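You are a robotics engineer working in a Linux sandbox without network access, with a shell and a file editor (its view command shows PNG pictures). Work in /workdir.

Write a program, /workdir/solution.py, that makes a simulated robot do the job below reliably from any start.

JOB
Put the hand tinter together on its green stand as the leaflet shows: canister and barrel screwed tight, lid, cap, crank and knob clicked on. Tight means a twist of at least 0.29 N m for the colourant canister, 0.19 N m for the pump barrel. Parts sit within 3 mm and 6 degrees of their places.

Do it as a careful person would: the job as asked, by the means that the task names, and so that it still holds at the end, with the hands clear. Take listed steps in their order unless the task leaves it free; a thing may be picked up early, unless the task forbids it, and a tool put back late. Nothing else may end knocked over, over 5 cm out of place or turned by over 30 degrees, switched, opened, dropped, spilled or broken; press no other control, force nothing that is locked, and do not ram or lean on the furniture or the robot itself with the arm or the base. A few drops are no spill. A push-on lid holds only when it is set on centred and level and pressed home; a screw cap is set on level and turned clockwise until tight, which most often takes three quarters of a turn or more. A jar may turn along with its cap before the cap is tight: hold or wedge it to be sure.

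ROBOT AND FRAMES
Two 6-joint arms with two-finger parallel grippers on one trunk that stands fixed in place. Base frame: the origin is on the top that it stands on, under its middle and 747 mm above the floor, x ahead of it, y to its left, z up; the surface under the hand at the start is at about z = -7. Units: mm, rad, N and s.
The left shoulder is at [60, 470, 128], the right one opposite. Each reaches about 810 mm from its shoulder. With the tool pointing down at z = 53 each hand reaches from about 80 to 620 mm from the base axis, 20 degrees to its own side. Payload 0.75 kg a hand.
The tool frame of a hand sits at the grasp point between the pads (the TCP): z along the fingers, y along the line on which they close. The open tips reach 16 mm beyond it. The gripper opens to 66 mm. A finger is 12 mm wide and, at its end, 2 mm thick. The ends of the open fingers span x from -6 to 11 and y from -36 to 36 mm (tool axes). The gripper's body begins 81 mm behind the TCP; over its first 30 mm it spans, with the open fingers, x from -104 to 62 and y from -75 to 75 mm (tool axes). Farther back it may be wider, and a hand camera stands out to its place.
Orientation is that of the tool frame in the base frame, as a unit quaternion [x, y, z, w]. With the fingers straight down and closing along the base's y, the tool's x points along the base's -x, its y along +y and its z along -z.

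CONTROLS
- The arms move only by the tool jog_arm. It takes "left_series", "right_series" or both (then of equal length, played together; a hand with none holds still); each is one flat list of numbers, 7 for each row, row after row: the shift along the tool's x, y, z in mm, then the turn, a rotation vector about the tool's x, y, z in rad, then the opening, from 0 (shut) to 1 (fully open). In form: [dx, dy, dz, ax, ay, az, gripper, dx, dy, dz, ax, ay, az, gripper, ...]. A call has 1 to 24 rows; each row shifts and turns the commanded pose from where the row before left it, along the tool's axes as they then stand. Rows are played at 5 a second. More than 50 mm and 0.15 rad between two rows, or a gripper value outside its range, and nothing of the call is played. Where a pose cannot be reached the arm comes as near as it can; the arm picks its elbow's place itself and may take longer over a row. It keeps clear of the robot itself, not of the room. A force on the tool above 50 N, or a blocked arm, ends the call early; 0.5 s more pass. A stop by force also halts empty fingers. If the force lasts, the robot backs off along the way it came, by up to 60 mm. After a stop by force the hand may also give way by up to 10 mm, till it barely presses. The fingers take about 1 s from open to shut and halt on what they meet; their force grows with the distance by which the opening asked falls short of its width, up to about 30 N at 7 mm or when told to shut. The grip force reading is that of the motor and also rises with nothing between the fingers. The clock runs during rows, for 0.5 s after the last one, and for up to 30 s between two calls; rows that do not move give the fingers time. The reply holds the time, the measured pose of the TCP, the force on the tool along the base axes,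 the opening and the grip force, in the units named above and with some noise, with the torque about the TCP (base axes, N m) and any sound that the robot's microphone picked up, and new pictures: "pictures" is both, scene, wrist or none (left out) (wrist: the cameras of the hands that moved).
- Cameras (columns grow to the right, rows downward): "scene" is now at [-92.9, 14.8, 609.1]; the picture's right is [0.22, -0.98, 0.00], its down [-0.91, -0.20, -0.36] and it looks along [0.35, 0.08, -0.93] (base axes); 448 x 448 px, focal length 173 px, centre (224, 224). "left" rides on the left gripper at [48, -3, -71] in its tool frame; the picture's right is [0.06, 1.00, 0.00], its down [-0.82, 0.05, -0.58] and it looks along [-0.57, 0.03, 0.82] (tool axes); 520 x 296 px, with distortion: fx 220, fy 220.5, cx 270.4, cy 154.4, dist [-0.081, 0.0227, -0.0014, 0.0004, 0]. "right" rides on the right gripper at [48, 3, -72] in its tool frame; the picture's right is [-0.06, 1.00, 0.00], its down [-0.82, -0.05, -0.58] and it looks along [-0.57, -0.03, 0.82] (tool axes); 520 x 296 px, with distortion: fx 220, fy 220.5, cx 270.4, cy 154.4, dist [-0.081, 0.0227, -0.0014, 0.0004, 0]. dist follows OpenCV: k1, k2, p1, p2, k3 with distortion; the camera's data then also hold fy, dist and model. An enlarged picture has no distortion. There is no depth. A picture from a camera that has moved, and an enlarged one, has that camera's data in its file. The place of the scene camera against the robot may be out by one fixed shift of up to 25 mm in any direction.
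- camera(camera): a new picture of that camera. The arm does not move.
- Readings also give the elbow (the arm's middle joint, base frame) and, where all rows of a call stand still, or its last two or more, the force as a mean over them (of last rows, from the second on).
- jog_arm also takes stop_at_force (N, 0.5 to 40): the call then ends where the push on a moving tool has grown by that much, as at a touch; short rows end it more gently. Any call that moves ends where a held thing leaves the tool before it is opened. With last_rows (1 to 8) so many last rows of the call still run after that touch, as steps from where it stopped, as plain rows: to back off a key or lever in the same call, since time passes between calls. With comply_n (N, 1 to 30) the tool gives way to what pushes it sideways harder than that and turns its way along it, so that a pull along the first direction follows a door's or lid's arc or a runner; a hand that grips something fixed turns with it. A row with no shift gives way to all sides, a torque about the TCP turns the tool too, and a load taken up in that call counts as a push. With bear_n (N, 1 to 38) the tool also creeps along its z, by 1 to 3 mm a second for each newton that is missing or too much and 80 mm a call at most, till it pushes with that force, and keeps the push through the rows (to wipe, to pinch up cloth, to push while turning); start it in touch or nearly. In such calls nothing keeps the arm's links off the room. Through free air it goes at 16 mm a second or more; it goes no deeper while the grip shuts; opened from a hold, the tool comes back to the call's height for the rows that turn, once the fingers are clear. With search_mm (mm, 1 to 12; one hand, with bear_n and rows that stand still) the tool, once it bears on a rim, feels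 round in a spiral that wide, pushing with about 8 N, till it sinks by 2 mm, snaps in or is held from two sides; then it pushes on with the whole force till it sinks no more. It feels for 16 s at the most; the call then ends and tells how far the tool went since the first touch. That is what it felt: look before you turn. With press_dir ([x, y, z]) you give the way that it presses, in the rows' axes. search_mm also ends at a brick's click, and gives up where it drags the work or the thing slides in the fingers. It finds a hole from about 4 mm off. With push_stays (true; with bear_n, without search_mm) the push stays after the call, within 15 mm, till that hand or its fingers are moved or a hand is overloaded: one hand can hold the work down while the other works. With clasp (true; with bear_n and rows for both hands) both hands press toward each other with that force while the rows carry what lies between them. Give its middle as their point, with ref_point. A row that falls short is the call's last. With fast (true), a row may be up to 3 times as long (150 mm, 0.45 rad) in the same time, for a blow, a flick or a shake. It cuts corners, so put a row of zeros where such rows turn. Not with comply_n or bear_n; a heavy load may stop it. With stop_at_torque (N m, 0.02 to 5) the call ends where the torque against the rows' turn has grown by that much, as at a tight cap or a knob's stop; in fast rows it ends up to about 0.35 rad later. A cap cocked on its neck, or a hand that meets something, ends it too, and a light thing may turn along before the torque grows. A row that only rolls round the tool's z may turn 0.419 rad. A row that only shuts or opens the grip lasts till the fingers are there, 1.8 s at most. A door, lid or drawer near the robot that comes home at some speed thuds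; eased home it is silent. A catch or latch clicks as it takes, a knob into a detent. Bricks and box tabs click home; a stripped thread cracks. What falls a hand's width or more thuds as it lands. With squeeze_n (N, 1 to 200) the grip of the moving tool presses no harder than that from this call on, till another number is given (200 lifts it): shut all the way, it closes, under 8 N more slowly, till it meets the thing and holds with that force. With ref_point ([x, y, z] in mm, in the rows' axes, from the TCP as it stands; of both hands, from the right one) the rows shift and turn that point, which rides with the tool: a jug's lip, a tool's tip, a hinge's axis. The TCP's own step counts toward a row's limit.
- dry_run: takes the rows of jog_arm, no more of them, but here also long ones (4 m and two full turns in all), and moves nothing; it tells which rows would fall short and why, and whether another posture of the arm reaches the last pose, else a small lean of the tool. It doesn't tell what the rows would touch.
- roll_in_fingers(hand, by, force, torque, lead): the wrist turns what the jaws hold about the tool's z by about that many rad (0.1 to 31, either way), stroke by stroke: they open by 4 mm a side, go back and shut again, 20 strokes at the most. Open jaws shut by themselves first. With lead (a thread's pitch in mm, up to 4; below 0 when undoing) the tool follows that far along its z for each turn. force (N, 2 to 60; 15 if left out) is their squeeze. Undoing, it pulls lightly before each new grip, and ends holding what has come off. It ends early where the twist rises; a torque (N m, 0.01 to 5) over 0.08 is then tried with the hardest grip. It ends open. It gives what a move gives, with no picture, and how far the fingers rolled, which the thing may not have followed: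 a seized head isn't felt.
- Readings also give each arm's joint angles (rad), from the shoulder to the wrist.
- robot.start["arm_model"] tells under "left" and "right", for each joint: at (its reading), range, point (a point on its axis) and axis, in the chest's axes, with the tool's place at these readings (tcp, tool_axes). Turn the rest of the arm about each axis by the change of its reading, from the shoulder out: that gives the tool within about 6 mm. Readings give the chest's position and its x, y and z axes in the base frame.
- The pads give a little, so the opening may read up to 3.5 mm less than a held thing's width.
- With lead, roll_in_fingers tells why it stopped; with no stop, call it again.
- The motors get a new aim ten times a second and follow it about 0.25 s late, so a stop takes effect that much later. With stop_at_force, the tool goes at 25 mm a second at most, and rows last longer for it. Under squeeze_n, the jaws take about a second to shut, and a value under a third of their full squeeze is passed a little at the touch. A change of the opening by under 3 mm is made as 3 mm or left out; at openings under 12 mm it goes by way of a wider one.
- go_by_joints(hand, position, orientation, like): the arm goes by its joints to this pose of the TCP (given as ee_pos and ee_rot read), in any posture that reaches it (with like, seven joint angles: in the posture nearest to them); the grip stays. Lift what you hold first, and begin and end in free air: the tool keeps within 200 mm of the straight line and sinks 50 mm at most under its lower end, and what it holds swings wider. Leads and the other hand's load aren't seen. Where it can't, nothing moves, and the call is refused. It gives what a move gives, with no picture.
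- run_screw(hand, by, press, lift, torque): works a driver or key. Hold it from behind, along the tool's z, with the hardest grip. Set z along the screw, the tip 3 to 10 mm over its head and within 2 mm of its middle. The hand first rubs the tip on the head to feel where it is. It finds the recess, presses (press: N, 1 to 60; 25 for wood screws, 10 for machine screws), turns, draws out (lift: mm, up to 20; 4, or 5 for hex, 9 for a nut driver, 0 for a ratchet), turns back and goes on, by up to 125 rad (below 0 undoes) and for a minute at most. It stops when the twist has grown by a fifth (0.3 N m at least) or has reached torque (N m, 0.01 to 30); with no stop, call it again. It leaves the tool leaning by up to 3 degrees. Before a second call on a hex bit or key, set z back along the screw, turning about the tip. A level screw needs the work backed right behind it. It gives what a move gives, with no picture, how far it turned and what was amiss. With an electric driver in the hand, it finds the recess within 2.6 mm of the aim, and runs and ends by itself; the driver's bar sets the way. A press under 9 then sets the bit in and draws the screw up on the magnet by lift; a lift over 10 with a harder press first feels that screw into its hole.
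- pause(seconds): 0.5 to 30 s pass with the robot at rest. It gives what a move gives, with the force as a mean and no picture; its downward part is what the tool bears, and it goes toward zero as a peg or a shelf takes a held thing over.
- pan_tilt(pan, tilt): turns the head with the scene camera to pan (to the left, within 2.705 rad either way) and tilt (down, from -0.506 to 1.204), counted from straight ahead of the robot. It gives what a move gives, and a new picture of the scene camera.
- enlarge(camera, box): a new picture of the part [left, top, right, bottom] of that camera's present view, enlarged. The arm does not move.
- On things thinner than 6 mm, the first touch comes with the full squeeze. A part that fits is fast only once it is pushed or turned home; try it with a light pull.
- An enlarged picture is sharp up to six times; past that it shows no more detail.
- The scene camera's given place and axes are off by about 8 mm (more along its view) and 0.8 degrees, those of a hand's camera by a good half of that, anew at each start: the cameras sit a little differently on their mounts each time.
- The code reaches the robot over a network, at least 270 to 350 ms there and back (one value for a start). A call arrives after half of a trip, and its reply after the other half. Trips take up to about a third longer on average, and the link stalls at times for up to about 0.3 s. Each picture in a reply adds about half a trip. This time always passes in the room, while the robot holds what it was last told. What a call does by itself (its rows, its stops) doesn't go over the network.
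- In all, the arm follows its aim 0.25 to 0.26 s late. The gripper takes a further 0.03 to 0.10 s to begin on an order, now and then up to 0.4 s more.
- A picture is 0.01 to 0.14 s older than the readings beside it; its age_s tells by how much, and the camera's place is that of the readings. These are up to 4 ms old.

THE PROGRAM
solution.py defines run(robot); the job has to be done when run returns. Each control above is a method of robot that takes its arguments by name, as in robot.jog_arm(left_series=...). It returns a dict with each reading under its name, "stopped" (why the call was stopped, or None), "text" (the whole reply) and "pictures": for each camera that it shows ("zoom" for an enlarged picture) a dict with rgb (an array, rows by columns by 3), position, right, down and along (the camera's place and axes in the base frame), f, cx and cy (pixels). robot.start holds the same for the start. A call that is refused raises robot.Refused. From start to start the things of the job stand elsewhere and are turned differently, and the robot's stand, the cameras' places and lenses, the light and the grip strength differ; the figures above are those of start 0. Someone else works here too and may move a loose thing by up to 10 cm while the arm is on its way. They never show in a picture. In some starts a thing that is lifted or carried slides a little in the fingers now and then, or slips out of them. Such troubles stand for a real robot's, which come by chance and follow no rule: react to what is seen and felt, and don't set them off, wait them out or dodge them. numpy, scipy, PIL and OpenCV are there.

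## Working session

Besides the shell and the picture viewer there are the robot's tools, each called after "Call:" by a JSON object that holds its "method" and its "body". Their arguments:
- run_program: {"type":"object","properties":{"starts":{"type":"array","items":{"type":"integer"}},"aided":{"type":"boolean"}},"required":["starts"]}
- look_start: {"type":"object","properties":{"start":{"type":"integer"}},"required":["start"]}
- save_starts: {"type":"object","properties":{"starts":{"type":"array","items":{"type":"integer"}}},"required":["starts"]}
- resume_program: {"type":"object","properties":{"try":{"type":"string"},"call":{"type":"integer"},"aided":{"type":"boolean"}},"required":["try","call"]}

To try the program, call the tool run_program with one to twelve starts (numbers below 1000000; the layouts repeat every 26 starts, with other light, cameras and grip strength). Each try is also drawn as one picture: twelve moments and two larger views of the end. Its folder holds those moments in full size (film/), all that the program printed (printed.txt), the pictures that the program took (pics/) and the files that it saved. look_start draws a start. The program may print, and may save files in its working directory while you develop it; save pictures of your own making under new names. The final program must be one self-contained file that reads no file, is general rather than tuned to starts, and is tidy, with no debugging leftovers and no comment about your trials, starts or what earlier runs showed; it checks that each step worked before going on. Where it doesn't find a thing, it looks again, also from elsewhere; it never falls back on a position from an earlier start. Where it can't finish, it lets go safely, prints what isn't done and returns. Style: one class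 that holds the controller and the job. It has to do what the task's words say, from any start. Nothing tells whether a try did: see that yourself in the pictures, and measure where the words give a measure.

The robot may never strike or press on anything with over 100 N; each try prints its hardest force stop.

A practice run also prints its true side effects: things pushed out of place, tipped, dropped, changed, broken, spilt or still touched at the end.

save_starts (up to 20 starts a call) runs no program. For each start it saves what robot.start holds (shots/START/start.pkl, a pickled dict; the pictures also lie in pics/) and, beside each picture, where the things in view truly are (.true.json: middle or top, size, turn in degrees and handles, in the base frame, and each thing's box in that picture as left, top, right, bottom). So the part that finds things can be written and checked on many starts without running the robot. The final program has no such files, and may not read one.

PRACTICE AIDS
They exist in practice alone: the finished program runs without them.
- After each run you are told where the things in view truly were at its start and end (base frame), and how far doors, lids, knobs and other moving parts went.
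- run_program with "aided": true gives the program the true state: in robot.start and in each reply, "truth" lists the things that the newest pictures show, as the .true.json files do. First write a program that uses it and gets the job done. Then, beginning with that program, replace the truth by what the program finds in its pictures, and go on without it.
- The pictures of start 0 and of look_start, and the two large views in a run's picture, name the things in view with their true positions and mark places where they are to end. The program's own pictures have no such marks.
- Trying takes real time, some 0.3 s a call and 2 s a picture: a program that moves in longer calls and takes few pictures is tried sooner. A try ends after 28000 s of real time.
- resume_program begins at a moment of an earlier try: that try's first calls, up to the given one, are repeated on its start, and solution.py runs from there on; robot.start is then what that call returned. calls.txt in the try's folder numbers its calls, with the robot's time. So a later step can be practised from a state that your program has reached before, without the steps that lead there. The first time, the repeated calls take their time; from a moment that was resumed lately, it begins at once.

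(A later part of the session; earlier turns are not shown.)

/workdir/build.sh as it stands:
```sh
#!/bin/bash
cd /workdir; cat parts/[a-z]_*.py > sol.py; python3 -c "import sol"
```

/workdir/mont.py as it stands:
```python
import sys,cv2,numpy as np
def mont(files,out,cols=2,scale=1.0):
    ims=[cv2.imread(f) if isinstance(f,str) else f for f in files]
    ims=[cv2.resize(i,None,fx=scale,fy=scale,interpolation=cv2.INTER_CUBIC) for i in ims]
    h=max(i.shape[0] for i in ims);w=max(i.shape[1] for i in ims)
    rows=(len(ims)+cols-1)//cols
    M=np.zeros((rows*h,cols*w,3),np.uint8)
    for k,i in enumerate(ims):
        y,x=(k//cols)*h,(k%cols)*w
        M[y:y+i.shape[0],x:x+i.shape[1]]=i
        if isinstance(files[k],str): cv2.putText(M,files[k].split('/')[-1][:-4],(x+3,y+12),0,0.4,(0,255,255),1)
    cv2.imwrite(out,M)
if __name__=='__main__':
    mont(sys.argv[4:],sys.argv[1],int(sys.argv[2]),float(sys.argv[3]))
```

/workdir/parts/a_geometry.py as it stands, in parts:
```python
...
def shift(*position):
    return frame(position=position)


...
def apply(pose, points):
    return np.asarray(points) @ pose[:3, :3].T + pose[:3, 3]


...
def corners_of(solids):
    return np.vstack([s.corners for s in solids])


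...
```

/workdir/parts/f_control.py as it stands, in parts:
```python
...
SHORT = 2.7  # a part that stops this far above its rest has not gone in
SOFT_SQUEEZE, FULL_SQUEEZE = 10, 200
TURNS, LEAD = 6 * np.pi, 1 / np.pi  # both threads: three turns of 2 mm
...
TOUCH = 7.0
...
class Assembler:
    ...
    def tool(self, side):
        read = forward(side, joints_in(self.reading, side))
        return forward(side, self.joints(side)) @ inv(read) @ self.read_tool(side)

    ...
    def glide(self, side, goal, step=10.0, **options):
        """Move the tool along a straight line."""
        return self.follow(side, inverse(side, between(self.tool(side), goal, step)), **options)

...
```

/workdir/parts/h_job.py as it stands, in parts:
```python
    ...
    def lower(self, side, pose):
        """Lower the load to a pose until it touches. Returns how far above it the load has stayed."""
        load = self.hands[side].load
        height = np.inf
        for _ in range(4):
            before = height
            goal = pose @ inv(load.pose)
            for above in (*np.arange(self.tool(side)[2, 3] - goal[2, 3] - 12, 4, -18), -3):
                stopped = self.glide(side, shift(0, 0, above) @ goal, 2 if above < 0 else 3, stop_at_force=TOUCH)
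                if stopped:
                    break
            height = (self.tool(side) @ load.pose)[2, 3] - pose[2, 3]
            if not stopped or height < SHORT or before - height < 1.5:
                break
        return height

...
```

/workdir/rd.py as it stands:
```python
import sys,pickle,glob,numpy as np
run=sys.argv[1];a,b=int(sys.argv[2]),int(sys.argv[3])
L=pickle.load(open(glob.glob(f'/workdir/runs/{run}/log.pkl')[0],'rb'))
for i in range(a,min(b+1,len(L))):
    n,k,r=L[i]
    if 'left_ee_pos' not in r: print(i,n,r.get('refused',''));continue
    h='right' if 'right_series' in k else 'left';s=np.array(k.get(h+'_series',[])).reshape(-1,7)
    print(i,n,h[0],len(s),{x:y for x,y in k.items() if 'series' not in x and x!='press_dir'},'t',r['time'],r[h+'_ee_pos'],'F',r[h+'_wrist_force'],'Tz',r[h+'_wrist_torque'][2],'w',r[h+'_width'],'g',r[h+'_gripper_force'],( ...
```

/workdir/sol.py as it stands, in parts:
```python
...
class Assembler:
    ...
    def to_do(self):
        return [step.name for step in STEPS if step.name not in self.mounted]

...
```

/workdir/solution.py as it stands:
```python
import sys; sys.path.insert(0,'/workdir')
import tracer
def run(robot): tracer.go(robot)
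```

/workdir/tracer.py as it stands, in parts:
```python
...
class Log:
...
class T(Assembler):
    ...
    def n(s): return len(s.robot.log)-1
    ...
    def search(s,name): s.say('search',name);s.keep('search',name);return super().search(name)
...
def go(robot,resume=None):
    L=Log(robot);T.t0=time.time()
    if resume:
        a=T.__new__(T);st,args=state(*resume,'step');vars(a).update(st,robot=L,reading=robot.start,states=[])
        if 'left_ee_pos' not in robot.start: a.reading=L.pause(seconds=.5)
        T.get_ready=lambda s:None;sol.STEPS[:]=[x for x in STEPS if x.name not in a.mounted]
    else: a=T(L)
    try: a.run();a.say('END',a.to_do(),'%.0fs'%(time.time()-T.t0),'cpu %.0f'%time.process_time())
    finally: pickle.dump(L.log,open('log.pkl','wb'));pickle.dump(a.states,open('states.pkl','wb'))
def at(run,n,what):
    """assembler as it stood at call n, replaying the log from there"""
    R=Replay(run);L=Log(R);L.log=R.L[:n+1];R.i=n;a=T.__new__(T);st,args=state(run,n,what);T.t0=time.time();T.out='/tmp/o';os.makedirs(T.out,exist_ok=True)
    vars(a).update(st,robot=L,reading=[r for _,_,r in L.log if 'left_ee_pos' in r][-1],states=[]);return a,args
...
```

```bash
cd /workdir && for d in runs/015* runs/016_* runs/017* runs/035*; do echo $d $(stat -c %y $d/solution.py | cut -c12-19) $(stat -c %y $d/printed.txt | cut -c12-19) $(tail -1 $d/calls.txt) $(tail -1 $d/printed.txt | cut -c1-60); done; du -sh runs; df -h /workdir | tail -1
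```

```text
runs/015*
runs/016_start1 04:30:00 04:31:18 76 107.8 s enlarge right 40 45 it found no way there; nothing moved
runs/016_start10 04:29:50 04:30:00 82 125.9 s enlarge stand [273.4 156.2 45. ]
runs/016_start11 04:29:42 04:29:52 85 120.6 s enlarge stand [267. 127.7 45. ]
runs/016_start12 04:29:42 04:29:51 82 117.8 s enlarge stand [288.9 216.8 45. ]
runs/016_start2 04:29:50 04:31:17 82 115.0 s enlarge right 40 45 it found no way there; nothing moved
runs/016_start3 04:29:59 04:31:24 76 110.4 s enlarge right 75 65 no ik [ 165.7 -102.3 96.5]
runs/016_start4 04:29:41 04:31:06 79 112.0 s enlarge right 40 45 it found no way there; nothing moved
runs/016_start5 04:29:59 04:31:22 79 114.3 s enlarge right 40 45 it found no way there; nothing moved
runs/016_start6 04:30:00 04:30:08 9 8.1 s enlarge ValueError: min() iterable argument is empty
runs/016_start7 04:29:49 04:29:57 9 8.4 s enlarge ValueError: min() iterable argument is empty
runs/016_start8 04:29:42 04:29:51 79 114.1 s enlarge stand [262. 127.3 45. ]
runs/016_start9 04:29:51 04:29:59 9 8.3 s enlarge ValueError: min() iterable argument is empty
runs/017_start0 04:48:33 04:49:02 26 33.6 s enlarge TRUTH canister seal stand [-40.2 0.6 74. ] tool [ 3.8
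runs/035_start1 07:24:03 07:28:53 152 312.5 s jog_arm 152 t312 END ['seal', 'canister', 'paddle', 'lid', 'crank',
398M	runs
/dev/vda        252G  1.9G   80G   3% /
stat: cannot statx 'runs/015*/solution.py': No such file or directory
stat: cannot statx 'runs/015*/printed.txt': No such file or directory
tail: cannot open 'runs/015*/calls.txt' for reading: No such file or directory
tail: cannot open 'runs/015*/printed.txt' for reading: No such file or directory
```

```bash
cd /workdir && python3 - <<'E'
import re
def sub(f,a,b,n=1):
    s=open(f).read();assert s.count(a)>=1,(f,a);open(f,'w').write(s.replace(a,b) if n==0 else s.replace(a,b,n))
sub('parts/f_control.py','SOFT_SQUEEZE, FULL_SQUEEZE = 10, 200','SOFT_SQUEEZE, FULL_SQUEEZE = 3, 200')
sub('parts/h_job.py',"""            for above in (*np.arange(self.tool(side)[2, 3] - goal[2, 3] - 12, 4, -18), -3):
                stopped = self.glide(side, shift(0, 0, above) @ goal, 2 if above < 0 else 3, stop_at_force=TOUCH)
                if stopped:
""","""            for above in (*np.arange(self.tool(side)[2, 3] - goal[2, 3] - 7, 3, -10), -3):
                stopped = self.glide(side, shift(0, 0, above) @ goal, 2 if above < 0 else 3, stop_at_force=TOUCH)
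                stopped |= self.reading[side + '_wrist_force'][2] > TOUCH + 1
                if stopped:
""")
sub('tracer.py',"""    L=Log(robot);T.t0=time.time()
""","""    L=Log(robot);T.t0=time.time();out=sys.stdout;sys.stdout=open('trace.txt','w')
""")
sub('tracer.py',"""    finally: pickle.dump(L.log""","""    except Exception: traceback.print_exc(file=sys.stdout);print('CRASH',file=out)
    finally: sys.stdout.close();sys.stdout=out;print('todo',len(a.to_do()));pickle.dump(L.log""")
E
cat > ed.py <<'E'
import glob
def sub(f,a,b,n=1):
    f=glob.glob('/workdir/parts/%s_*.py'%f)[0] if len(f)==1 else f
    s=open(f).read();assert s.count(a)==1 or (n==0 and a in s),(f,a,s.count(a));open(f,'w').write(s.replace(a,b))
def meth(f,name,new):
    """replace a whole method/function"""
    import re
    f=glob.glob('/workdir/parts/%s_*.py'%f)[0] if len(f)==1 else f
    s=open(f).read();m=re.search(r'^( *)def %s\(.*\n(?:(?:\1 +.*)?\n)*'%name,s,re.M);assert m,name
    tail=m.group(0)[len(m.group(0).rstrip('\n')):];open(f,'w').write(s[:m.start()]+(new.strip('\n')+tail if new else '')+s[m.end():])
E
./build.sh
```

```text
(no output)
```

Call:
{"method": "run_program", "body": {"starts": [0,1,4,8], "aided": true}}

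```text
start 0: the program ran to its end; ended at 501 s after 241 calls; force stops 0; side effects: none; picture: runs/036_start0/film.png
truly, at the start (base frame, mm): canister seal middle [108.0, 219.0, -3.0], turned 175.0 degrees; stirring paddle middle [330.0, 59.0, 53.0], turned -94.0 degrees; pump valve middle [259.0, 96.0, 5.0], turned 145.0 degrees; pump plunger middle [326.0, -6.0, 50.0], turned -94.0 degrees; dose collar middle [431.0, 124.0, 0.0], turned -102.0 degrees; colourant canister middle [74.0, 133.0, 21.0], turned 30.0 degrees; canister lid middle [403.0, 389.0, 1.0], turned -79.0 degrees; stirring crank middle [167.0, 374.0, 1.0], turned -126.0 degrees; pump barrel middle [218.0, -85.0, 10.0], turned -91.0 degrees; barrel cap middle [145.0, 1.0, 1.0], turned 88.0 degrees; plunger knob middle [315.0, 148.0, 6.0], turned 84.0 degrees; leaflet middle [544.0, -561.0, 125.0], turned -94.0 degrees; teal t-shirt middle [323.0, -337.0, 24.0], its own corners (two of the hem, then the upper outer ends) [[244.0, -337.0, -6.0], [316.0, -333.0, -6.0], [366.0, -439.0, -6.0], [273.0, -257.0, -6.0]], the middle of its top edge [405.0, -365.0, -3.0], 20% lying open; leaflet middle [600.0, 272.0, 125.0], turned -95.0 degrees
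truly, at the end (base frame, mm): stirring paddle middle [330.0, 59.0, 53.0], turned -94.0 degrees; pump valve middle [259.0, 96.0, 5.0], turned 145.0 degrees; pump plunger middle [326.0, -6.0, 50.0], turned -94.0 degrees; dose collar middle [431.0, 124.0, 0.0], turned -102.0 degrees; colourant canister middle [243.0, 260.0, 123.0], turned 41.0 degrees; canister lid middle [403.0, 389.0, 1.0], turned -79.0 degrees; stirring crank middle [167.0, 374.0, 1.0], turned -126.0 degrees; pump barrel middle [218.0, -85.0, 10.0], turned -91.0 degrees; barrel cap middle [145.0, 1.0, 1.0], turned 88.0 degrees; plunger knob middle [315.0, 148.0, 6.0], turned 84.0 degrees; teal t-shirt middle [323.0, -337.0, 24.0], its own corners (two of the hem, then the upper outer ends) [[244.0, -337.0, -6.0], [316.0, -333.0, -6.0], [366.0, -439.0, -6.0], [273.0, -257.0, -6.0]], the middle of its top edge [405.0, -365.0, -3.0], 20% lying open; leaflet middle [544.0, -561.0, 125.0], turned -94.0 degrees
todo 9

start 1: the program ran to its end; ended at 1142 s after 492 calls; force stops 0; side effects: model leaflet was pushed out of place; picture: runs/036_start1/film.png
truly, at the start (base frame, mm): canister seal middle [215.0, -12.0, -1.0], turned -115.0 degrees; stirring paddle middle [278.0, -32.0, 55.0], turned -92.0 degrees; pump valve middle [213.0, -148.0, 7.0], turned -30.0 degrees; pump plunger middle [276.0, -97.0, 52.0], turned -92.0 degrees; dose collar middle [87.0, -14.0, 2.0], turned -140.0 degrees; colourant canister middle [29.0, 147.0, 23.0], turned 32.0 degrees; canister lid middle [317.0, 224.0, 3.0], turned -56.0 degrees; stirring crank middle [284.0, 417.0, 4.0], turned -166.0 degrees; pump barrel middle [201.0, -214.0, 12.0], turned -28.0 degrees; barrel cap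 middle [4.0, -204.0, 3.0], turned -88.0 degrees; plunger knob middle [240.0, 260.0, 8.0], turned 140.0 degrees; leaflet middle [566.0, 14.0, 128.0], turned -92.0 degrees; teal t-shirt middle [282.0, -428.0, 27.0], its own corners (two of the hem, then the upper outer ends) [[203.0, -430.0, -4.0], [275.0, -423.0, -4.0], [327.0, -528.0, -4.0], [230.0, -349.0, -4.0]], the middle of its top edge [365.0, -453.0, 0.0], 20% lying open
truly, at the end (base frame, mm): canister seal middle [182.0, 161.0, 82.0], turned -96.0 degrees; stirring paddle middle [278.0, -32.0, 55.0], turned -92.0 degrees; pump valve middle [213.0, -148.0, 7.0], turned -30.0 degrees; pump plunger middle [276.0, -97.0, 52.0], turned -92.0 degrees; dose collar middle [87.0, -14.0, 2.0], turned -140.0 degrees; colourant canister middle [29.0, 147.0, 23.0], turned 32.0 degrees; canister lid middle [317.0, 224.0, 3.0], turned -56.0 degrees; stirring crank middle [284.0, 417.0, 4.0], turned -166.0 degrees; pump barrel middle [201.0, -214.0, 12.0], turned -28.0 degrees; barrel cap middle [4.0, -204.0, 3.0], turned -88.0 degrees; plunger knob middle [240.0, 260.0, 8.0], turned 140.0 degrees; teal t-shirt middle [282.0, -428.0, 27.0], its own corners (two of the hem, then the upper outer ends) [[203.0, -430.0, -4.0], [275.0, -423.0, -4.0], [327.0, -528.0, -4.0], [230.0, -349.0, -4.0]], the middle of its top edge [365.0, -453.0, 0.0], 20% lying open
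todo 11

start 4: the program ran to its end; ended at 575 s after 273 calls; force stops 0; side effects: none; picture: runs/036_start4/film.png
truly, at the start (base frame, mm): canister seal middle [16.0, 180.0, -1.0], turned 164.0 degrees; stirring paddle middle [300.0, 12.0, 56.0], turned -76.0 degrees; pump valve middle [279.0, 130.0, 7.0], turned 98.0 degrees; pump plunger middle [315.0, -51.0, 52.0], turned -76.0 degrees; dose collar middle [81.0, 157.0, 2.0], turned -14.0 degrees; colourant canister middle [233.0, 297.0, 23.0], turned 21.0 degrees; canister lid middle [308.0, 210.0, 4.0], turned 30.0 degrees; stirring crank middle [226.0, 392.0, 4.0], turned -62.0 degrees; pump barrel middle [104.0, -248.0, 12.0], turned 127.0 degrees; barrel cap middle [400.0, 43.0, 4.0], turned 92.0 degrees; plunger knob middle [409.0, -59.0, 8.0], turned 167.0 degrees; leaflet middle [552.0, 177.0, 128.0], turned -75.0 degrees; teal t-shirt middle [412.0, -368.0, 27.0], its own corners (two of the hem, then the upper outer ends) [[336.0, -391.0, -3.0], [404.0, -365.0, -3.0], [483.0, -451.0, -4.0], [340.0, -306.0, -4.0]], the middle of its top edge [498.0, -369.0, 0.0], 20% lying open
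truly, at the end (base frame, mm): canister seal middle [156.0, 178.0, 69.0], turned -153.0 degrees; stirring paddle middle [300.0, 12.0, 56.0], turned -76.0 degrees; pump plunger middle [315.0, -51.0, 52.0], turned -76.0 degrees; dose collar middle [81.0, 157.0, 2.0], turned -14.0 degrees; colourant canister middle [156.0, 315.0, 23.0], turned -85.0 degrees; canister lid middle [308.0, 210.0, 4.0], turned 30.0 degrees; stirring crank middle [226.0, 392.0, 4.0], turned -62.0 degrees; pump barrel middle [104.0, -248.0, 12.0], turned 127.0 degrees; barrel cap middle [400.0, 43.0, 4.0], turned 92.0 degrees; plunger knob middle [409.0, -59.0, 8.0], turned 167.0 degrees; teal t-shirt middle [412.0, -368.0, 27.0], its own corners (two of the hem, then the upper outer ends) [[336.0, -391.0, -3.0], [404.0, -365.0, -3.0], [483.0, -451.0, -4.0], [340.0, -306.0, -4.0]], the middle of its top edge [498.0, -369.0, 0.0], 20% lying open
/workdir/sol.py:530: RuntimeWarning: invalid value encountered in divide
  template = np.dstack([(labels == 200) / (labels == 200).sum(), 1.5 * edges / norm(edges, axis=2).sum()])
todo 10

start 8: the program ran to its end; ended at 517 s after 256 calls; force stops 0; side effects: none; picture: runs/036_start8/film.png
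truly, at the start (base frame, mm): canister seal middle [123.0, 131.0, -4.0], turned 170.0 degrees; stirring paddle middle [339.0, -43.0, 52.0], turned -95.0 degrees; pump plunger middle [333.0, -108.0, 49.0], turned -95.0 degrees; dose collar middle [270.0, -232.0, -1.0], turned 83.0 degrees; colourant canister middle [62.0, 271.0, 20.0], turned 39.0 degrees; canister lid middle [304.0, 306.0, 0.0], turned 134.0 degrees; stirring crank middle [351.0, 93.0, 1.0], turned 53.0 degrees; pump barrel middle [122.0, -37.0, 9.0], turned -106.0 degrees; barrel cap middle [420.0, 148.0, 0.0], turned 25.0 degrees; plunger knob middle [373.0, 23.0, 5.0], turned 120.0 degrees; leaflet middle [601.0, 96.0, 124.0], turned -108.0 degrees; teal t-shirt middle [323.0, -439.0, 24.0], its own corners (two of the hem, then the upper outer ends) [[244.0, -437.0, -7.0], [316.0, -434.0, -7.0], [363.0, -541.0, -7.0], [275.0, -358.0, -7.0]], the middle of its top edge [404.0, -468.0, -3.0], 20% lying open
truly, at the end (base frame, mm): stirring paddle middle [339.0, -43.0, 52.0], turned -95.0 degrees; pump plunger middle [333.0, -108.0, 49.0], turned -95.0 degrees; dose collar middle [270.0, -232.0, -1.0], turned 83.0 degrees; colourant canister middle [256.0, 160.0, 122.0], turned 97.0 degrees; canister lid middle [304.0, 306.0, 0.0], turned 134.0 degrees; stirring crank middle [351.0, 93.0, 1.0], turned 53.0 degrees; pump barrel middle [122.0, -37.0, 9.0], turned -106.0 degrees; barrel cap middle [420.0, 148.0, 0.0], turned 25.0 degrees; plunger knob middle [373.0, 23.0, 5.0], turned 120.0 degrees; teal t-shirt middle [323.0, -439.0, 24.0], its own corners (two of the hem, then the upper outer ends) [[244.0, -437.0, -7.0], [316.0, -434.0, -7.0], [363.0, -541.0, -7.0], [275.0, -358.0, -7.0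]], the middle of its top edge [404.0, -468.0, -3.0], 20% lying open; leaflet middle [539.0, -668.0, 124.0], turned -95.0 degrees
todo 9
```

```bash
cd /workdir; for s in 0 8; do echo == $s; head -60 runs/036_start$s/trace.txt | cut -c1-200 | sed 's/the force on the tool changed by as much as was asked/FS/'; done
```

```text
== 0
  29 t63 cal left 13 [-0.1  0.1  0.1  1.7  1.3 -1.8] [-1.1  0.9 -0.3] stand [237.4 222.3  -7.8] -93.1
  29 t63 survey scene {'seal': 1.05, 'canister': 1.17, 'paddle': 0.8, 'lid': 1.03, 'crank': None, 'valve': 0.93, 'barrel': 1.15, 'plunger': 0.91, 'cap': 1.08, 'collar': 1.07, 'knob': 1.13}
  29 t63 STEP seal  69s
  32 t83 survey left {'canister': None}
  32 t83   look seal r0.90 moved [ 0.9  1.  -1.6] tilt 0 sunk -0.0
  34 t86   look seal r0.98 moved [0.1 0.6 0.5] tilt 0 sunk 0.4
  50 t111   take left score -8.2 slant 0 site 8 w 36.1 [105.4 218.1  12.7]
  53 t115   load r0.85 sh0.79 [-0.4  0.2  0.8] [ 0.3 -3.4  0.2]
  53 t115   base s0.84 sh0.33 [ 0.   0.5 -0. ]
  63 t128   lower -1.6 [ 0.  -0.1] F [0.3, 1.0, 5.7]
  66 t132   base s0.89 sh0.25 [ 0.3  0.8 -0. ]
  66 t132   inspect True r0.90 s0.85 sh1.00 [0.3 0.5 1. ] [0.4 0.1 0. ] ([243.0, 259.0, 67.0], -169.0, 0, [63.0, 71.0])
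  66 t132 STEP canister  132s
  70 t140   look canister r1.16 moved [-2.9 -1.1  0.4] tilt 90 sunk 2.0
  72 t143   look canister r1.20 moved [ 0.2  0.4 -0.5] tilt 90 sunk 1.5
  82 t159   take left score -13.3 slant 70 site 35 w 55.4 [ 83.2 141.4  32.3]
  85 t166   load r1.20 sh0.60 [ 0.4  0.3 -0.3] [ 0.1 -0.9  0.2]
  85 t166   base s0.86 sh0.31 [-1.1  0.9  0.1]
      #91 FS F [1.4, 0.4, 0.7] Tz -0.05 w 55.4 
      #92 FS F [0.0, -0.4, 0.3] Tz -0.05 w 55.4 
  92 t175   lower 4.4 [1.1 0.1] F [0.0, -0.4, 0.3]
      #93  the left tool went since the first touch: [0.1, -0.2, -1.7] F [-15.7, 8.8, 7.4] Tz 0.02 w 55.4 {'bear_n': 6}
      #94 FS F [0.9, 0.9, -0.1] Tz -0.01 w 55.4 
      #95 FS F [0.4, 0.1, 0.5] Tz 0.03 w 55.4 
  95 t196   lower 2.9 [0.8 0.6] F [0.4, 0.1, 0.5]
  98 t199   load r1.16 sh0.60 [-0.2 -0.2  0.3] [ 0.1 -0.9  0.5]
  98 t199   base s0.87 sh0.27 [-1.1  1.2 -0.9]
      #104 FS F [1.2, 0.2, 1.3] Tz 0.0 w 55.4 
      #105 FS F [0.0, -0.7, 0.1] Tz 0.02 w 55.4 
 105 t208   lower 4.0 [ 0.9 -0.5] F [0.0, -0.7, 0.1]
      #106  the left tool went since the first touch: [0.5, -0.6, -1.5] F [-7.9, 6.2, 8.1] Tz 0.0 w 55.1 {'bear_n': 6}
 107 t227   lower 2.2 [0.5 0.3] F [-5.1, 5.5, 11.6]
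 111 t232   base s0.68 sh0.34 [-0.9  0.2  0.3]
 111 t232   inspect False r0.13 s0.64 sh0.65 [-1.9  2.7  1.6] [2.7 1.7 0. ] ([243.0, 260.0, 129.0], 18.0, 0, [76.0, 181.0])
canister: it does not sit on its place
 112 t234 STEP canister again 260s
 116 t241   base s0.62 sh0.29 [-0.4 -0.2  0. ]
 116 t241   inspect True r0.61 s0.73 sh1.00 [-0.3 -0.   0.1] [ 0.  -0.2 -0. ] ([243.0, 260.0, 129.0], 18.0, 0, [76.0, 181.0])
      #155 the torque grew by the amount asked F [1.7, 0.4, 0.5] Tz -0.44 w 54.3 
 157 t336   screw sum 18.5 5.8/0.05 5.8/0.03 5.8/0.08 1.2/-0.44
 158 t336   base s0.97 sh0.19 [ 0.1 -0.  -1.1]
 158 t336   inspect True r0.91 s0.59 sh1.00 [ 0.4 -0.4  1.8] [ 0.1 -0.2 -0. ] ([243.0, 260.0, 123.0], 41.0, 0, [71.0, 176.0])
 158 t336 STEP paddle  365s
paddle: no hand can get at it
 159 t339 STEP paddle again 367s
 162 t342   base s0.67 sh0.56 [-0.2 -0.6 -0.3]
 162 t342   inspect False r0.14 s0.14 sh0.41 [-1.1  0.5  5.8] [ 0.4  1.1 -2.4] ([330.0, 59.0, 53.0], -94.0, 0, [-3.0, 110.0])
 162 t342 search paddle
 169 t347 survey scene {'paddle': 0.81, 'lid': 1.24, 'crank': None, 'valve': 0.93, 'barrel': 1.14, 'plunger': 0.91, 'cap': 1.08, 'collar': 1.06, 'knob': 1.14}
paddle: no hand can get at it
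 169 t347 STEP paddle again 385s
 173 t365   base s0.63 sh0.81 [0.3 0.3 0.4]
 173 t365   inspect False r0.08 s0.18 sh0.57 [ 1.3 -0.9 25.3] [-0.1 -1.1 -3.2] ([330.0, 59.0, 53.0], -94.0, 0, [-3.0, 110.0])
 173 t365 search paddle
 181 t372 survey scene {'paddle': 0.8, 'lid': 1.24, 'crank': None, 'valve': 0.93, 'barrel': 1.14, 'plunger': 0.91, 'cap': 1.08, 'collar': 1.06, 'knob': 1.13}
paddle: no hand can get at it
 181 t372 STEP paddle again 413s
 185 t390   base s0.63 sh0.81 [0.3 0.1 0.4]
 185 t390   inspect False r0.07 s0.17 sh0.54 [ 1.8  0.5 24.8] [ 0.8 -1.2 -0.4] ([330.0, 59.0, 53.0], -94.0, 0, [-3.0, 110.0])
 185 t390 search paddle
== 8
  30 t66 cal left 13 [-0.1 -0.2 -0.3 -0.7 -0.6 -2. ] [-3.6 -3.9 -3.7] stand [254.5 118.9  -7.3] -95.0
  30 t66 survey scene {'seal': 1.05, 'canister': 0.83, 'paddle': 0.81, 'lid': 1.08, 'crank': 0.97, 'valve': 0.95, 'barrel': 1.27, 'plunger': 0.67, 'cap': 1.1, 'collar': 1.07, 'knob': 1.08}
  30 t66 STEP seal  70s
  33 t82   look seal r1.05 moved [0.2 0.4 2.1] tilt 0 sunk 0.2
  35 t85   look seal r1.04 moved [-0.1  0.2 -0.7] tilt 0 sunk -0.5
  45 t102   take left score -8.1 slant 0 site 8 w 36.2 [122.4 130.4  12.2]
  48 t105   load r0.96 sh0.79 [-0.4 -0.   2.1] [ 0.6 -3.1  0.1]
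  48 t105   base s0.84 sh0.39 [ 0.5 -0.3  0.8]
  55 t116   lower -1.7 [-0.2 -0.1] F [0.3, 0.3, 3.0]
  58 t119   base s0.91 sh0.30 [ 0.  -0.1 -0.3]
  58 t119   inspect True r1.00 s0.95 sh1.00 [-0.2  0.5  1. ] [0.6 0.1 0. ] ([257.0, 160.0, 66.0], -174.0, 0, [62.0, 70.0])
  58 t119 STEP canister  117s
  64 t132   look canister r1.12 moved [ 0.8  2.6 -4.6] tilt 90 sunk -2.7
  66 t134   look canister r1.21 moved [ 2.   0.4 -1.3] tilt 90 sunk -3.8
  76 t150   take left score -6.2 slant 40 site 78 w 55.1 [ 36.7 248.   20.6]
  79 t157   load r1.09 sh0.62 [-0.  -0.2 -2.4] [-0.1  2.2  0.1]
  79 t157   base s0.95 sh0.11 [-0.9  0.1 -0.2]
      #88 FS F [3.2, -5.4, -3.7] Tz 0.0 w 55.1 
  88 t169   lower 1.9 [ 0.2 -0.9] F [3.2, -5.4, -3.7]
  91 t172   base s0.99 sh0.12 [-0.9  0.   0.1]
  91 t172   inspect False r0.44 s0.67 sh0.57 [-1.4 -0.6  4.8] [-0.9  2.4  0. ] ([256.0, 160.0, 128.0], 101.0, 0, [76.0, 181.0])
canister: it does not sit on its place
  92 t175 STEP canister again 171s
  95 t180   base s0.75 sh0.45 [ 0.   0.3 -0. ]
  95 t180   inspect False r0.07 s0.87 sh1.00 [ 0.3 -0.1  0.3] [0.4 0.2 0. ] ([256.0, 160.0, 128.0], 101.0, 0, [76.0, 181.0])
  96 t180   base s0.77 sh0.44 [0.1 0.3 0.1]
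  96 t180   inspect False r0.01 s0.85 sh1.00 [ 0.3 -0.2  6.2] [0.4 0.2 0. ] ([256.0, 160.0, 128.0], 101.0, 0, [76.0, 181.0])
  96 t180 search canister
 104 t188 survey scene {'canister': None, 'paddle': 0.82, 'lid': 1.08, 'crank': 1.0, 'valve': 0.95, 'barrel': 1.27, 'plunger': 0.66, 'cap': 1.1, 'collar': 1.07, 'knob': 1.08}
 119 t188 survey scene {'canister': 0.68, 'paddle': 0.82, 'lid': 1.09, 'crank': None, 'valve': 0.96, 'barrel': 1.21, 'plunger': 0.69, 'cap': 1.11, 'collar': 1.07, 'knob': 1.05}
 122 t229 survey left {'canister': None}
 122 t229   look canister LOST
canister: it is not where it was seen
 123 t233 STEP canister again 243s
 127 t240   base s0.82 sh0.24 [ 0.3 -0.5 -0.3]
 127 t240   inspect True r1.35 s0.86 sh1.00 [ 0.2 -0.6  0.2] [ 0.4  0.3 -0. ] ([256.0, 160.0, 128.0], 101.0, 0, [76.0, 181.0])
      #169 the torque grew by the amount asked F [1.6, 0.5, 1.1] Tz -0.68 w 54.5 
 171 t340   screw sum 19.0 5.8/0.05 5.8/0.07 5.8/0.06 1.6/-0.68
 172 t340   base s0.86 sh0.27 [ 0.3 -0.1 -1.3]
 172 t340   inspect True r1.31 s0.78 sh1.00 [ 0.5 -0.6  1.5] [ 0.4  0.3 -0. ] ([256.0, 160.0, 122.0], 97.0, 0, [70.0, 175.0])
 172 t340 STEP paddle  353s
paddle: no hand can get at it
 173 t343 STEP paddle again 355s
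 176 t345   base s0.79 sh0.64 [-0.2 -0.8 -0.6]
 176 t345   inspect False r0.17 s0.21 sh0.37 [ 0.2 -1.6 11.1] [-1.8 -0.4 -1.8] ([339.0, -43.0, 52.0], -95.0, 0, [-4.0, 109.0])
 176 t345 search paddle
 184 t352 survey scene {'paddle': 0.82, 'lid': 1.08, 'crank': 1.0, 'valve': 0.93, 'barrel': 1.27, 'plunger': 0.67, 'cap': 1.11, 'collar': 1.07, 'knob': 1.08}
paddle: no hand can get at it
 184 t352 STEP paddle again 375s
 188 t372   base s0.79 sh0.85 [-0.4 -0.7 -0.3]
 188 t372   inspect False r0.24 s0.20 sh0.39 [ 0.7  1.2 -0.1] [ 1.4 -0.7  0.5] ([339.0, -43.0, 52.0], -95.0, 0, [-4.0, 109.0])
 188 t372 search paddle
 196 t379 survey scene {'paddle': 0.82, 'lid': 1.08, 'crank': 1.0, 'valve': 0.93, 'barrel': 1.27, 'plunger': 0.67, 'cap': 1.1, 'collar': 1.07, 'knob': 1.08}
paddle: no hand can get at it
 196 t379 STEP paddle again 406s
 200 t399   base s0.81 sh0.86 [-0.4 -0.6 -0.3]
 200 t399   inspect False r0.28 s0.23 sh0.39 [ 0.   1.4 -0.7] [ 1.9 -0.3  0.6] ([339.0, -43.0, 52.0], -95.0, 0, [-4.0, 109.0])
 200 t399 search paddle
 208 t406 survey scene {'paddle': 0.82, 'lid': 1.08, 'crank': 1.0, 'valve': 0.95, 'barrel': 1.26, 'plunger': 0.66, 'cap': 1.1, 'collar': 1.07, 'knob': 1.08}
paddle: no hand can get at it
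```

```bash
cd /workdir && cat > tr.sh <<'E'
#!/bin/bash
# tr.sh run from to
awk -v a=${2:-0} -v b=${3:-99999} '{if ($1 ~ /^[0-9]+$/) n=$1; else if ($1 ~ /^#[0-9]+$/) n=substr($1,2)+0; if (n>=a && n<=b) print}' /workdir/runs/$1/trace.txt | sed 's/the force on the tool changed by as much as was asked/FS/; s/the left tool went since the first touch/went/; s/  */ /g'| cut -c1-190
E
chmod +x tr.sh; ./tr.sh 036_start1 0 130; echo; ./tr.sh 036_start1 131 | grep -v -E "survey|base|plan|FS" | head -40; echo == 4;  ./tr.sh 036_start4 0 150
```

```text
 32 t80 cal left 13 [-0.1 -0.1 0.3 -0.5 0.2 -1.5] [ 0.7 -2.1 -1. ] stand [180.6 126.5 -5.9] -92.2
 32 t80 survey scene {'seal': 1.03, 'canister': 1.01, 'paddle': 0.77, 'lid': 1.1, 'crank': 1.03, 'valve': 0.96, 'barrel': 1.17, 'plunger': 0.73, 'cap': 1.08, 'collar': 1.07, 'knob': 1.05}
 32 t80 STEP seal 77s
 32 t80 plan left direct -16.5 0.3s
 35 t92 look seal r1.05 moved [ 0.2 0.1 -2. ] tilt 0 sunk -0.1
 35 t92 plan left direct -16.2 0.2s
 51 t118 take left score -16.2 slant 30 site 8 w 34.2 [207.7 -15.4 13.8]
 54 t123 load r0.88 sh0.78 [-2.4 0.7 4.9] [-0. -3.6 0.1]
 54 t123 base s0.65 sh0.11 [-0.3 -0.3 0.1]
 64 t137 lower -2.0 [-1.6 -1.1] F [-1.4, 1.1, 2.9]
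 67 t141 base s0.82 sh0.30 [ 1.1 1. -0.5]
 67 t141 inspect False r0.49 s0.47 sh0.82 [-1. -0.4 1.1] [ 1.2 1.9 -0. ] ([182.0, 161.0, 82.0], -96.0, 56, [60.0, 103.0])
seal: it does not sit on its place
 68 t144 STEP seal again 136s
 71 t148 base s0.75 sh0.33 [ 0.9 0.7 -1.5]
 71 t148 inspect False r0.29 s0.28 sh0.60 [ 2.6 -0.6 -1.9] [-0.7 -0.9 0. ] ([182.0, 161.0, 82.0], -96.0, 56, [60.0, 103.0])
 71 t148 search seal
 79 t155 survey scene {'seal': None, 'canister': 1.03, 'paddle': 0.77, 'lid': 1.11, 'crank': 1.05, 'valve': 0.93, 'barrel': 1.13, 'plunger': 0.7, 'cap': 1.08, 'collar': 1.07, 'knob': 1.09}
 94 t155 survey scene {'seal': None, 'canister': 0.99, 'paddle': 0.78, 'lid': 1.09, 'crank': 0.99, 'valve': 0.99, 'barrel': 1.12, 'plunger': 0.71, 'cap': 1.08, 'collar': 1.1, 'knob': 1.07}
 97 t188 survey left {'seal': None}
 100 t194 survey left {'seal': None}
 104 t203 survey left {'seal': None}
 108 t212 survey left {'seal': None}
 112 t220 survey left {'seal': None}
 116 t232 survey left {'seal': None}
 121 t248 survey left {'seal': 0.62}
 125 t258 survey left {'seal': None}
 125 t258 look seal LOST
seal: it is not where it was seen
 126 t261 STEP seal again 247s
 129 t266 base s0.69 sh0.35 [ 0.2 -0.1 0.7]
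 129 t266 inspect False r0.21 s0.20 sh1.00 [ 0.2 -0.4 -0.1] [-0. 0.9 0. ] ([182.0, 161.0, 82.0], -96.0, 56, [60.0, 103.0])
 129 t266 search seal

 200 t436 cal right 9 [ 0.5 -0.2 0.3 1.1 -1.6 5.2] [ 6.3 -1.1 5.6] stand [180.6 126.5 -5.9] -92.2
seal: the arm fell short
 207 t458 STEP seal again 422s
 209 t460 look seal LOST
seal: it is not where it was seen
 210 t463 STEP seal again 427s
 215 t474 inspect False r0.15 s0.17 sh1.00 [ 0.8 -0.5 0.6] [ 0.4 -0.1 0. ] ([182.0, 161.0, 82.0], -96.0, 56, [60.0, 103.0])
 215 t474 search seal
seal: it is not to be seen
 303 t681 STEP seal again 604s
 306 t685 inspect False r0.29 s0.27 sh1.00 [ 1.8 -2. -0.9] [-0.3 -0.5 0. ] ([182.0, 161.0, 82.0], -96.0, 56, [60.0, 103.0])
 306 t685 search seal
seal: the arm fell short
 349 t782 STEP seal again 700s
 355 t798 inspect False r0.16 s0.18 sh1.00 [0.2 0.5 6.4] [-0.2 -0.8 0. ] ([182.0, 161.0, 82.0], -96.0, 56, [60.0, 103.0])
 355 t798 search seal
seal: there is no free way
 440 t1020 STEP seal again 890s
 445 t1032 inspect False r0.23 s0.22 sh1.00 [ 0.9 -0.1 -0.3] [ 0.3 -0.2 -0. ] ([182.0, 161.0, 82.0], -96.0, 56, [60.0, 103.0])
 445 t1032 search seal
 #490 the arm was blocked (hand on something outside) F [-2.9, -1.0, 3.0] Tz -0.78 w 66.1 
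seal: the hand met something
Giving up: the seal could not be fitted. Not done: seal, canister, paddle, lid, crank, valve, barrel, plunger, cap, collar, knob.
 492 t1142 END ['seal', 'canister', 'paddle', 'lid', 'crank', 'valve', 'barrel', 'plunger', 'cap', 'collar', 'knob'] 1000s cpu 128
== 4
 44 t105 cal left 13 [ 0.1 -0.6 0.5 -2. -1.2 4.3] [-0.9 -5.5 1.9] stand [166.6 138.4 -3.7] -75.8
 44 t105 survey scene {'seal': 1.0, 'canister': 0.81, 'paddle': 0.81, 'lid': 1.12, 'crank': 0.92, 'valve': 1.01, 'barrel': 1.14, 'plunger': 0.8, 'cap': 1.07, 'collar': 1.02, 'knob': 1.1}
 44 t105 STEP seal 100s
 47 t122 look seal r1.01 moved [1.4 2. 0.5] tilt 0 sunk 0.1
 49 t124 look seal r1.04 moved [0. 0. 0.] tilt 0 sunk 0.2
 65 t149 take left score -8.2 slant 0 site 8 w 34.6 [ 16. 183.7 16.4]
 68 t153 load r0.86 sh0.79 [-1.3 -0.1 3.4] [ 0.9 -6.6 -0.8]
 68 t153 base s0.85 sh0.24 [-0.1 0.6 -0.4]
 #74 FS F [1.1, -2.4, -3.6] Tz 0.03 w 36.1 
 #76 FS F [0.7, -1.0, -1.3] Tz 0.0 w 36.5 
 #77 FS F [0.2, -1.8, -0.4] Tz -0.03 w 36.5 
 #78 FS F [-0.7, 1.5, -0.1] Tz -0.03 w 36.5 
 78 t169 lower 4.2 [-0.2 -0.8] F [-0.7, 1.5, -0.1]
 #79 it sank and bears again, or is held from two sides went: [0.1, -0.4, -8.4] F [-0.1, -0.6, 3.6] Tz 0.02 w 36.5 {'bear_n': 6}
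 80 t173 lower -0.3 [0.4 0.1] F [-2.6, 4.2, -2.2]
 83 t177 base s0.83 sh0.27 [ 0.2 0.2 -0.6]
 83 t177 inspect True r0.96 s0.91 sh1.00 [0. 0.4 0.7] [-0.3 0.8 0. ] ([156.0, 178.0, 69.0], -153.0, 0, [65.0, 73.0])
 83 t177 STEP canister 171s
 86 t182 look canister r1.05 moved [65.9 23. 5.4] tilt 90 sunk 0.6
 88 t186 survey left {'lid': None, 'crank': None, 'canister': None}
 88 t186 look canister LOST
canister: it is not where it was seen
 89 t192 STEP canister again 186s
 92 t197 base s0.75 sh0.26 [-0.4 0.6 -1.5]
 92 t197 inspect False r0.06 s0.12 sh1.00 [-2.1 -1. -2.4] [-1.2 1.1 0. ] ([156.0, 315.0, 23.0], -85.0, 90, [-6.0, 52.0])
 93 t197 base s0.76 sh0.26 [-0.4 0.7 -1.6]
 93 t197 inspect False r0.05 s0.13 sh1.00 [ 0.1 -1.4 11.7] [-0.7 -0.4 -0. ] ([156.0, 315.0, 23.0], -85.0, 90, [-6.0, 52.0])
 93 t197 search canister
 101 t207 survey scene {'canister': 1.12, 'paddle': 0.82, 'lid': 1.13, 'crank': 0.87, 'valve': 0.99, 'barrel': 1.14, 'plunger': 0.8, 'cap': 1.07, 'collar': 1.03, 'knob': 1.09}
 104 t228 survey left {'canister': None}
 104 t228 look canister LOST
canister: it is not where it was seen
 105 t233 STEP canister again 230s
 109 t240 base s0.96 sh0.22 [ 0.8 0.2 -0.2]
 109 t240 inspect False r0.08 s0.11 sh1.00 [0.1 0.7 6.2] [ 0.6 -0.3 0. ] ([156.0, 315.0, 23.0], -85.0, 90, [-6.0, 52.0])
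 110 t240 base s0.98 sh0.22 [ 0.7 0.2 -0.1]
 110 t240 inspect False r0.06 s0.08 sh1.00 [ 0. 0. 12.9] [ 0.1 -0.4 0. ] ([156.0, 315.0, 23.0], -85.0, 90, [-6.0, 52.0])
 110 t240 search canister
 117 t247 survey scene {'canister': 0.78, 'paddle': 0.81, 'lid': 1.13, 'crank': 0.87, 'valve': 0.98, 'barrel': 1.15, 'plunger': 0.8, 'cap': 1.07, 'collar': 1.03, 'knob': 1.09}
 117 t247 slow route 1.8
canister: there is no free way
 117 t247 STEP canister again 261s
 124 t283 survey left {'canister': None}
 124 t283 look canister LOST
canister: it is not where it was seen
 125 t287 STEP canister again 287s
 131 t301 base s0.96 sh0.22 [ 1. -0.2 -0.4]
 131 t301 inspect False r0.08 s0.10 sh1.00 [-0.4 0.2 2. ] [ 0.1 0.1 -0. ] ([156.0, 315.0, 23.0], -85.0, 90, [-6.0, 52.0])
 132 t301 base s0.95 sh0.22 [ 0.9 -0.3 -0.4]
 132 t301 inspect False r0.08 s0.10 sh1.00 [ 0.3 0.9 11.5] [ 0.4 -0.6 -0. ] ([156.0, 315.0, 23.0], -85.0, 90, [-6.0, 52.0])
 132 t301 search canister
 139 t308 survey scene {'canister': None, 'paddle': 0.81, 'lid': 1.13, 'crank': 0.88, 'valve': 1.0, 'barrel': 1.15, 'plunger': 0.8, 'cap': 1.08, 'collar': 1.04, 'knob': 1.1}
```

```bash
cd /workdir/runs && python3 ../mont.py /tmp/m.png 3 0.85 036_start1/v0035_look.jpg 036_start1/v0054_load.jpg 036_start1/v0067_inspect.jpg 036_start4/v0086_look.jpg 036_start4/v0088_look.jpg 036_start4/v0104_look.jpg 036_start0/v0111_inspect.jpg 036_start8/v0091_inspect.jpg 036_start8/v0095_inspect.jpg; cd ..; python3 rd.py 036_start1 46 65
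```

```text
46 jog_arm l 1 {'stop_at_force': 14.0} t 108.5 [203.5, -23.3, 31.4] F [1.2, -8.4, -0.3] Tz -0.02 w 52.1 g 0.0 
47 jog_arm l 4 {'stop_at_force': 7.0} t 110.1 [206.2, -21.7, 25.4] F [1.8, -8.6, -0.2] Tz 0.02 w 52.1 g 0.0 
48 jog_arm l 3 {'stop_at_force': 7.0} t 111.5 [210.0, -18.2, 16.9] F [1.0, -7.6, -1.0] Tz 0.0 w 52.1 g 0.0 
49 jog_arm l 2 {'stop_at_force': 7.0} t 112.8 [210.0, -16.5, 13.2] F [1.5, -9.7, -1.3] Tz 0.0 w 52.1 g 0.1 
50 jog_arm l 1 {'squeeze_n': 3} t 115.3 [210.0, -16.5, 13.3] F [1.6, -9.1, 0.4] Tz -0.02 w 33.8 g 9.6 
51 jog_arm l 10 {'stop_at_force': 25} t 118.3 [209.9, -15.7, 57.6] F [0.5, 0.1, -2.5] Tz 0.03 w 34.2 g 4.2 
52 jog_arm l 4 {} t 120.0 [210.0, -17.0, 126.6] F [0.2, -0.6, -2.4] Tz 0.01 w 34.2 g 4.2 
53 jog_arm l 11 {} t 123.0 [181.6, 163.4, 128.4] F [0.0, -3.9, -1.0] Tz -0.04 w 34.2 g 4.3 
54 enlarge 
55 jog_arm l 2 {} t 124.8 [179.7, 158.5, 128.0] F [-0.8, -0.6, -2.2] Tz 0.08 w 34.2 g 4.6 
56 jog_arm l 2 {} t 126.0 [180.3, 158.2, 119.4] F [-0.8, -0.5, 1.8] Tz 0.02 w 34.2 g 4.1 
57 jog_arm l 1 {} t 127.0 [180.6, 158.5, 114.4] F [-0.3, 1.5, -0.1] Tz -0.02 w 34.2 g 4.5 
58 jog_arm l 1 {} t 128.1 [181.4, 155.5, 113.4] F [0.5, -2.5, 0.9] Tz 0.0 w 34.2 g 4.0 
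59 jog_arm l 2 {} t 129.3 [180.5, 155.8, 121.7] F [-0.3, 0.5, -3.4] Tz 0.02 w 34.2 g 3.8 
60 jog_arm l 2 {} t 130.5 [179.6, 156.5, 117.6] F [0.0, -1.0, 1.1] Tz -0.04 w 34.2 g 4.2 
61 jog_arm l 2 {} t 131.7 [180.2, 156.9, 110.8] F [-0.3, -0.9, 0.4] Tz -0.06 w 34.2 g 4.5 
62 jog_arm l 3 {'stop_at_force': 7.0} t 133.1 [181.2, 157.1, 104.9] F [-0.2, -1.2, 1.8] Tz 0.01 w 34.2 g 3.7 
63 jog_arm l 4 {'stop_at_force': 7.0} t 134.8 [180.4, 156.8, 94.7] F [-0.6, 0.0, 4.3] Tz 0.04 w 34.2 g 4.2 
64 jog_arm l 6 {'stop_at_force': 7.0} t 137.3 [179.1, 156.1, 84.9] F [-1.4, 1.1, 2.9] Tz -0.06 w 36.5 g 2.5 
65 jog_arm l 1 {} t 138.9 [179.2, 156.0, 84.8] F [0.4, 0.5, -1.0] Tz -0.02 w 51.7 g 0.0 
```

View /tmp/m.png

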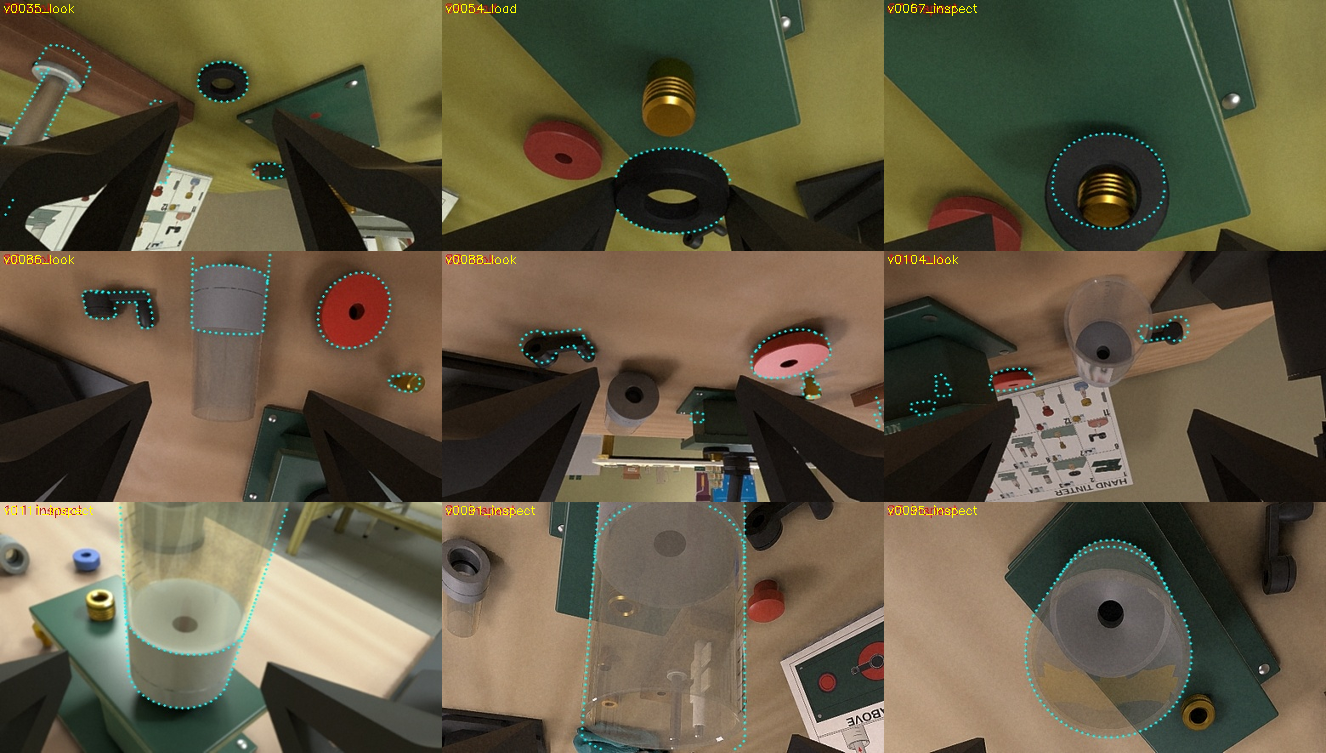

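```bash
cd /workdir && python3 rd.py 036_start1 201 207; python3 rd.py 036_start1 345 349;  python3 rd.py 036_start1 486 492; python3 - <<'E'
from tracer import *
a,args=at('036_start1',32,'step')
for f in a.furniture: c=apply(f.pose,corners_of(f.solids));print(f.solids[0].colour,c.min(0),c.max(0))
L=a.robot.r.L
for i in (204,205,206,347,348,490): print(i,[l for l in L[i][2]['text'].split('\n') if not l.startswith(('left_','right_','chest','head','time'))])
E
```

```text
201 jog_arm r 1 {} t 438.3 [-89.7, -61.3, 231.1] F [0.5, 0.0, 0.7] Tz 0.07 w 52.1 g 0.1 
202 jog_arm r 3 {} t 440.1 [-91.7, -61.9, 274.1] F [-0.1, -0.1, -2.5] Tz 0.0 w 52.1 g 0.1 
203 jog_arm r 22 {} t 445.4 [89.4, -222.2, 154.2] F [-1.2, 3.7, -0.2] Tz 0.01 w 52.1 g 0.0 
204 jog_arm r 24 {} t 451.0 [447.5, -439.6, 225.4] F [-5.6, -0.9, -2.5] Tz -0.05 w 52.1 g 0.0 
205 jog_arm r 7 {} t 453.2 [462.9, -552.8, 244.0] F [-4.8, 1.4, -3.2] Tz -0.02 w 52.1 g 0.0 
206 jog_arm r 7 {} t 455.4 [479.1, -556.9, 153.8] F [4.9, -0.7, 30.2] Tz 0.19 w 51.7 g 0.1 
207 jog_arm r 8 {} t 457.9 [473.3, -552.3, 203.8] F [0.4, 0.2, -2.9] Tz -0.01 w 52.1 g 0.1 
345 jog_arm l 23 {} t 769.7 [227.7, 561.0, 333.9] F [2.8, 1.6, 2.5] Tz 0.04 w 65.7 g 0.0 
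346 jog_arm r 1 {} t 770.7 [223.1, -561.6, 332.3] F [2.4, -0.4, 1.9] Tz -0.02 w 66.1 g 0.1 
347 jog_arm r 24 {} t 776.4 [553.3, -367.6, 229.5] F [-5.4, 0.2, -1.3] Tz 0.07 w 66.1 g 0.0 
348 jog_arm r 10 {} t 779.4 [617.1, -281.7, 227.7] F [-2.6, -1.7, 25.5] Tz 0.57 w 66.1 g 0.0 
349 jog_arm r 8 {} t 781.9 [594.9, -315.6, 255.7] F [6.6, 0.9, 1.0] Tz -0.06 w 66.1 g 0.0 
486 jog_arm r 11 {} t 1123.2 [603.1, -302.2, 207.6] F [-5.8, -1.2, -0.4] Tz -0.06 w 66.1 g 0.1 
487 enlarge 
488 jog_arm r 1 {} t 1124.8 [603.8, -301.5, 207.5] F [-5.9, -1.5, -2.4] Tz -0.05 w 66.1 g 0.0 
489 jog_arm r 24 {} t 1130.5 [620.6, -392.4, 157.3] F [-6.5, 0.5, -0.5] Tz 0.04 w 66.1 g 0.1 
490 jog_arm r 24 {} t 1134.4 [614.7, -398.8, 154.3] F [-2.9, -1.0, 3.0] Tz -0.78 w 66.1 g 0.0 the arm was blocked (hand on
491 jog_arm r 7 {} t 1136.8 [602.0, -420.9, 210.1] F [0.3, -0.1, -1.6] Tz 0.0 w 66.1 g 0.0 
492 jog_arm r 20 {} t 1141.7 [220.2, -561.3, 333.0] F [2.6, -0.3, 2.5] Tz 0.0 w 66.1 g 0.0 
white [ 459.2 -201.1   -4.7] [668.9 226.3 261.2]
teal [ 164.5 -555.3   -5.9] [ 409.6 -313.4  109.1]
204 ["right joints allow a turn about the tool's z of: [2.618, -3.316]"]
205 ["right joints allow a turn about the tool's z of: [2.793, -3.316]"]
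206 ["right joints allow a turn about the tool's z of: [2.793, -3.316]"]
347 ["right joints allow a turn about the tool's z of: [1.571, -4.538]"]
348 ["right joints allow a turn about the tool's z of: [0.873, -5.061]"]
490 ["right joints allow a turn about the tool's z of: [2.967, -2.967]", 'stops so far: 1', 'stopped in row 16 (right hand): the arm was blocked (hand on something outside); the commanded pose is now the measured one']
```

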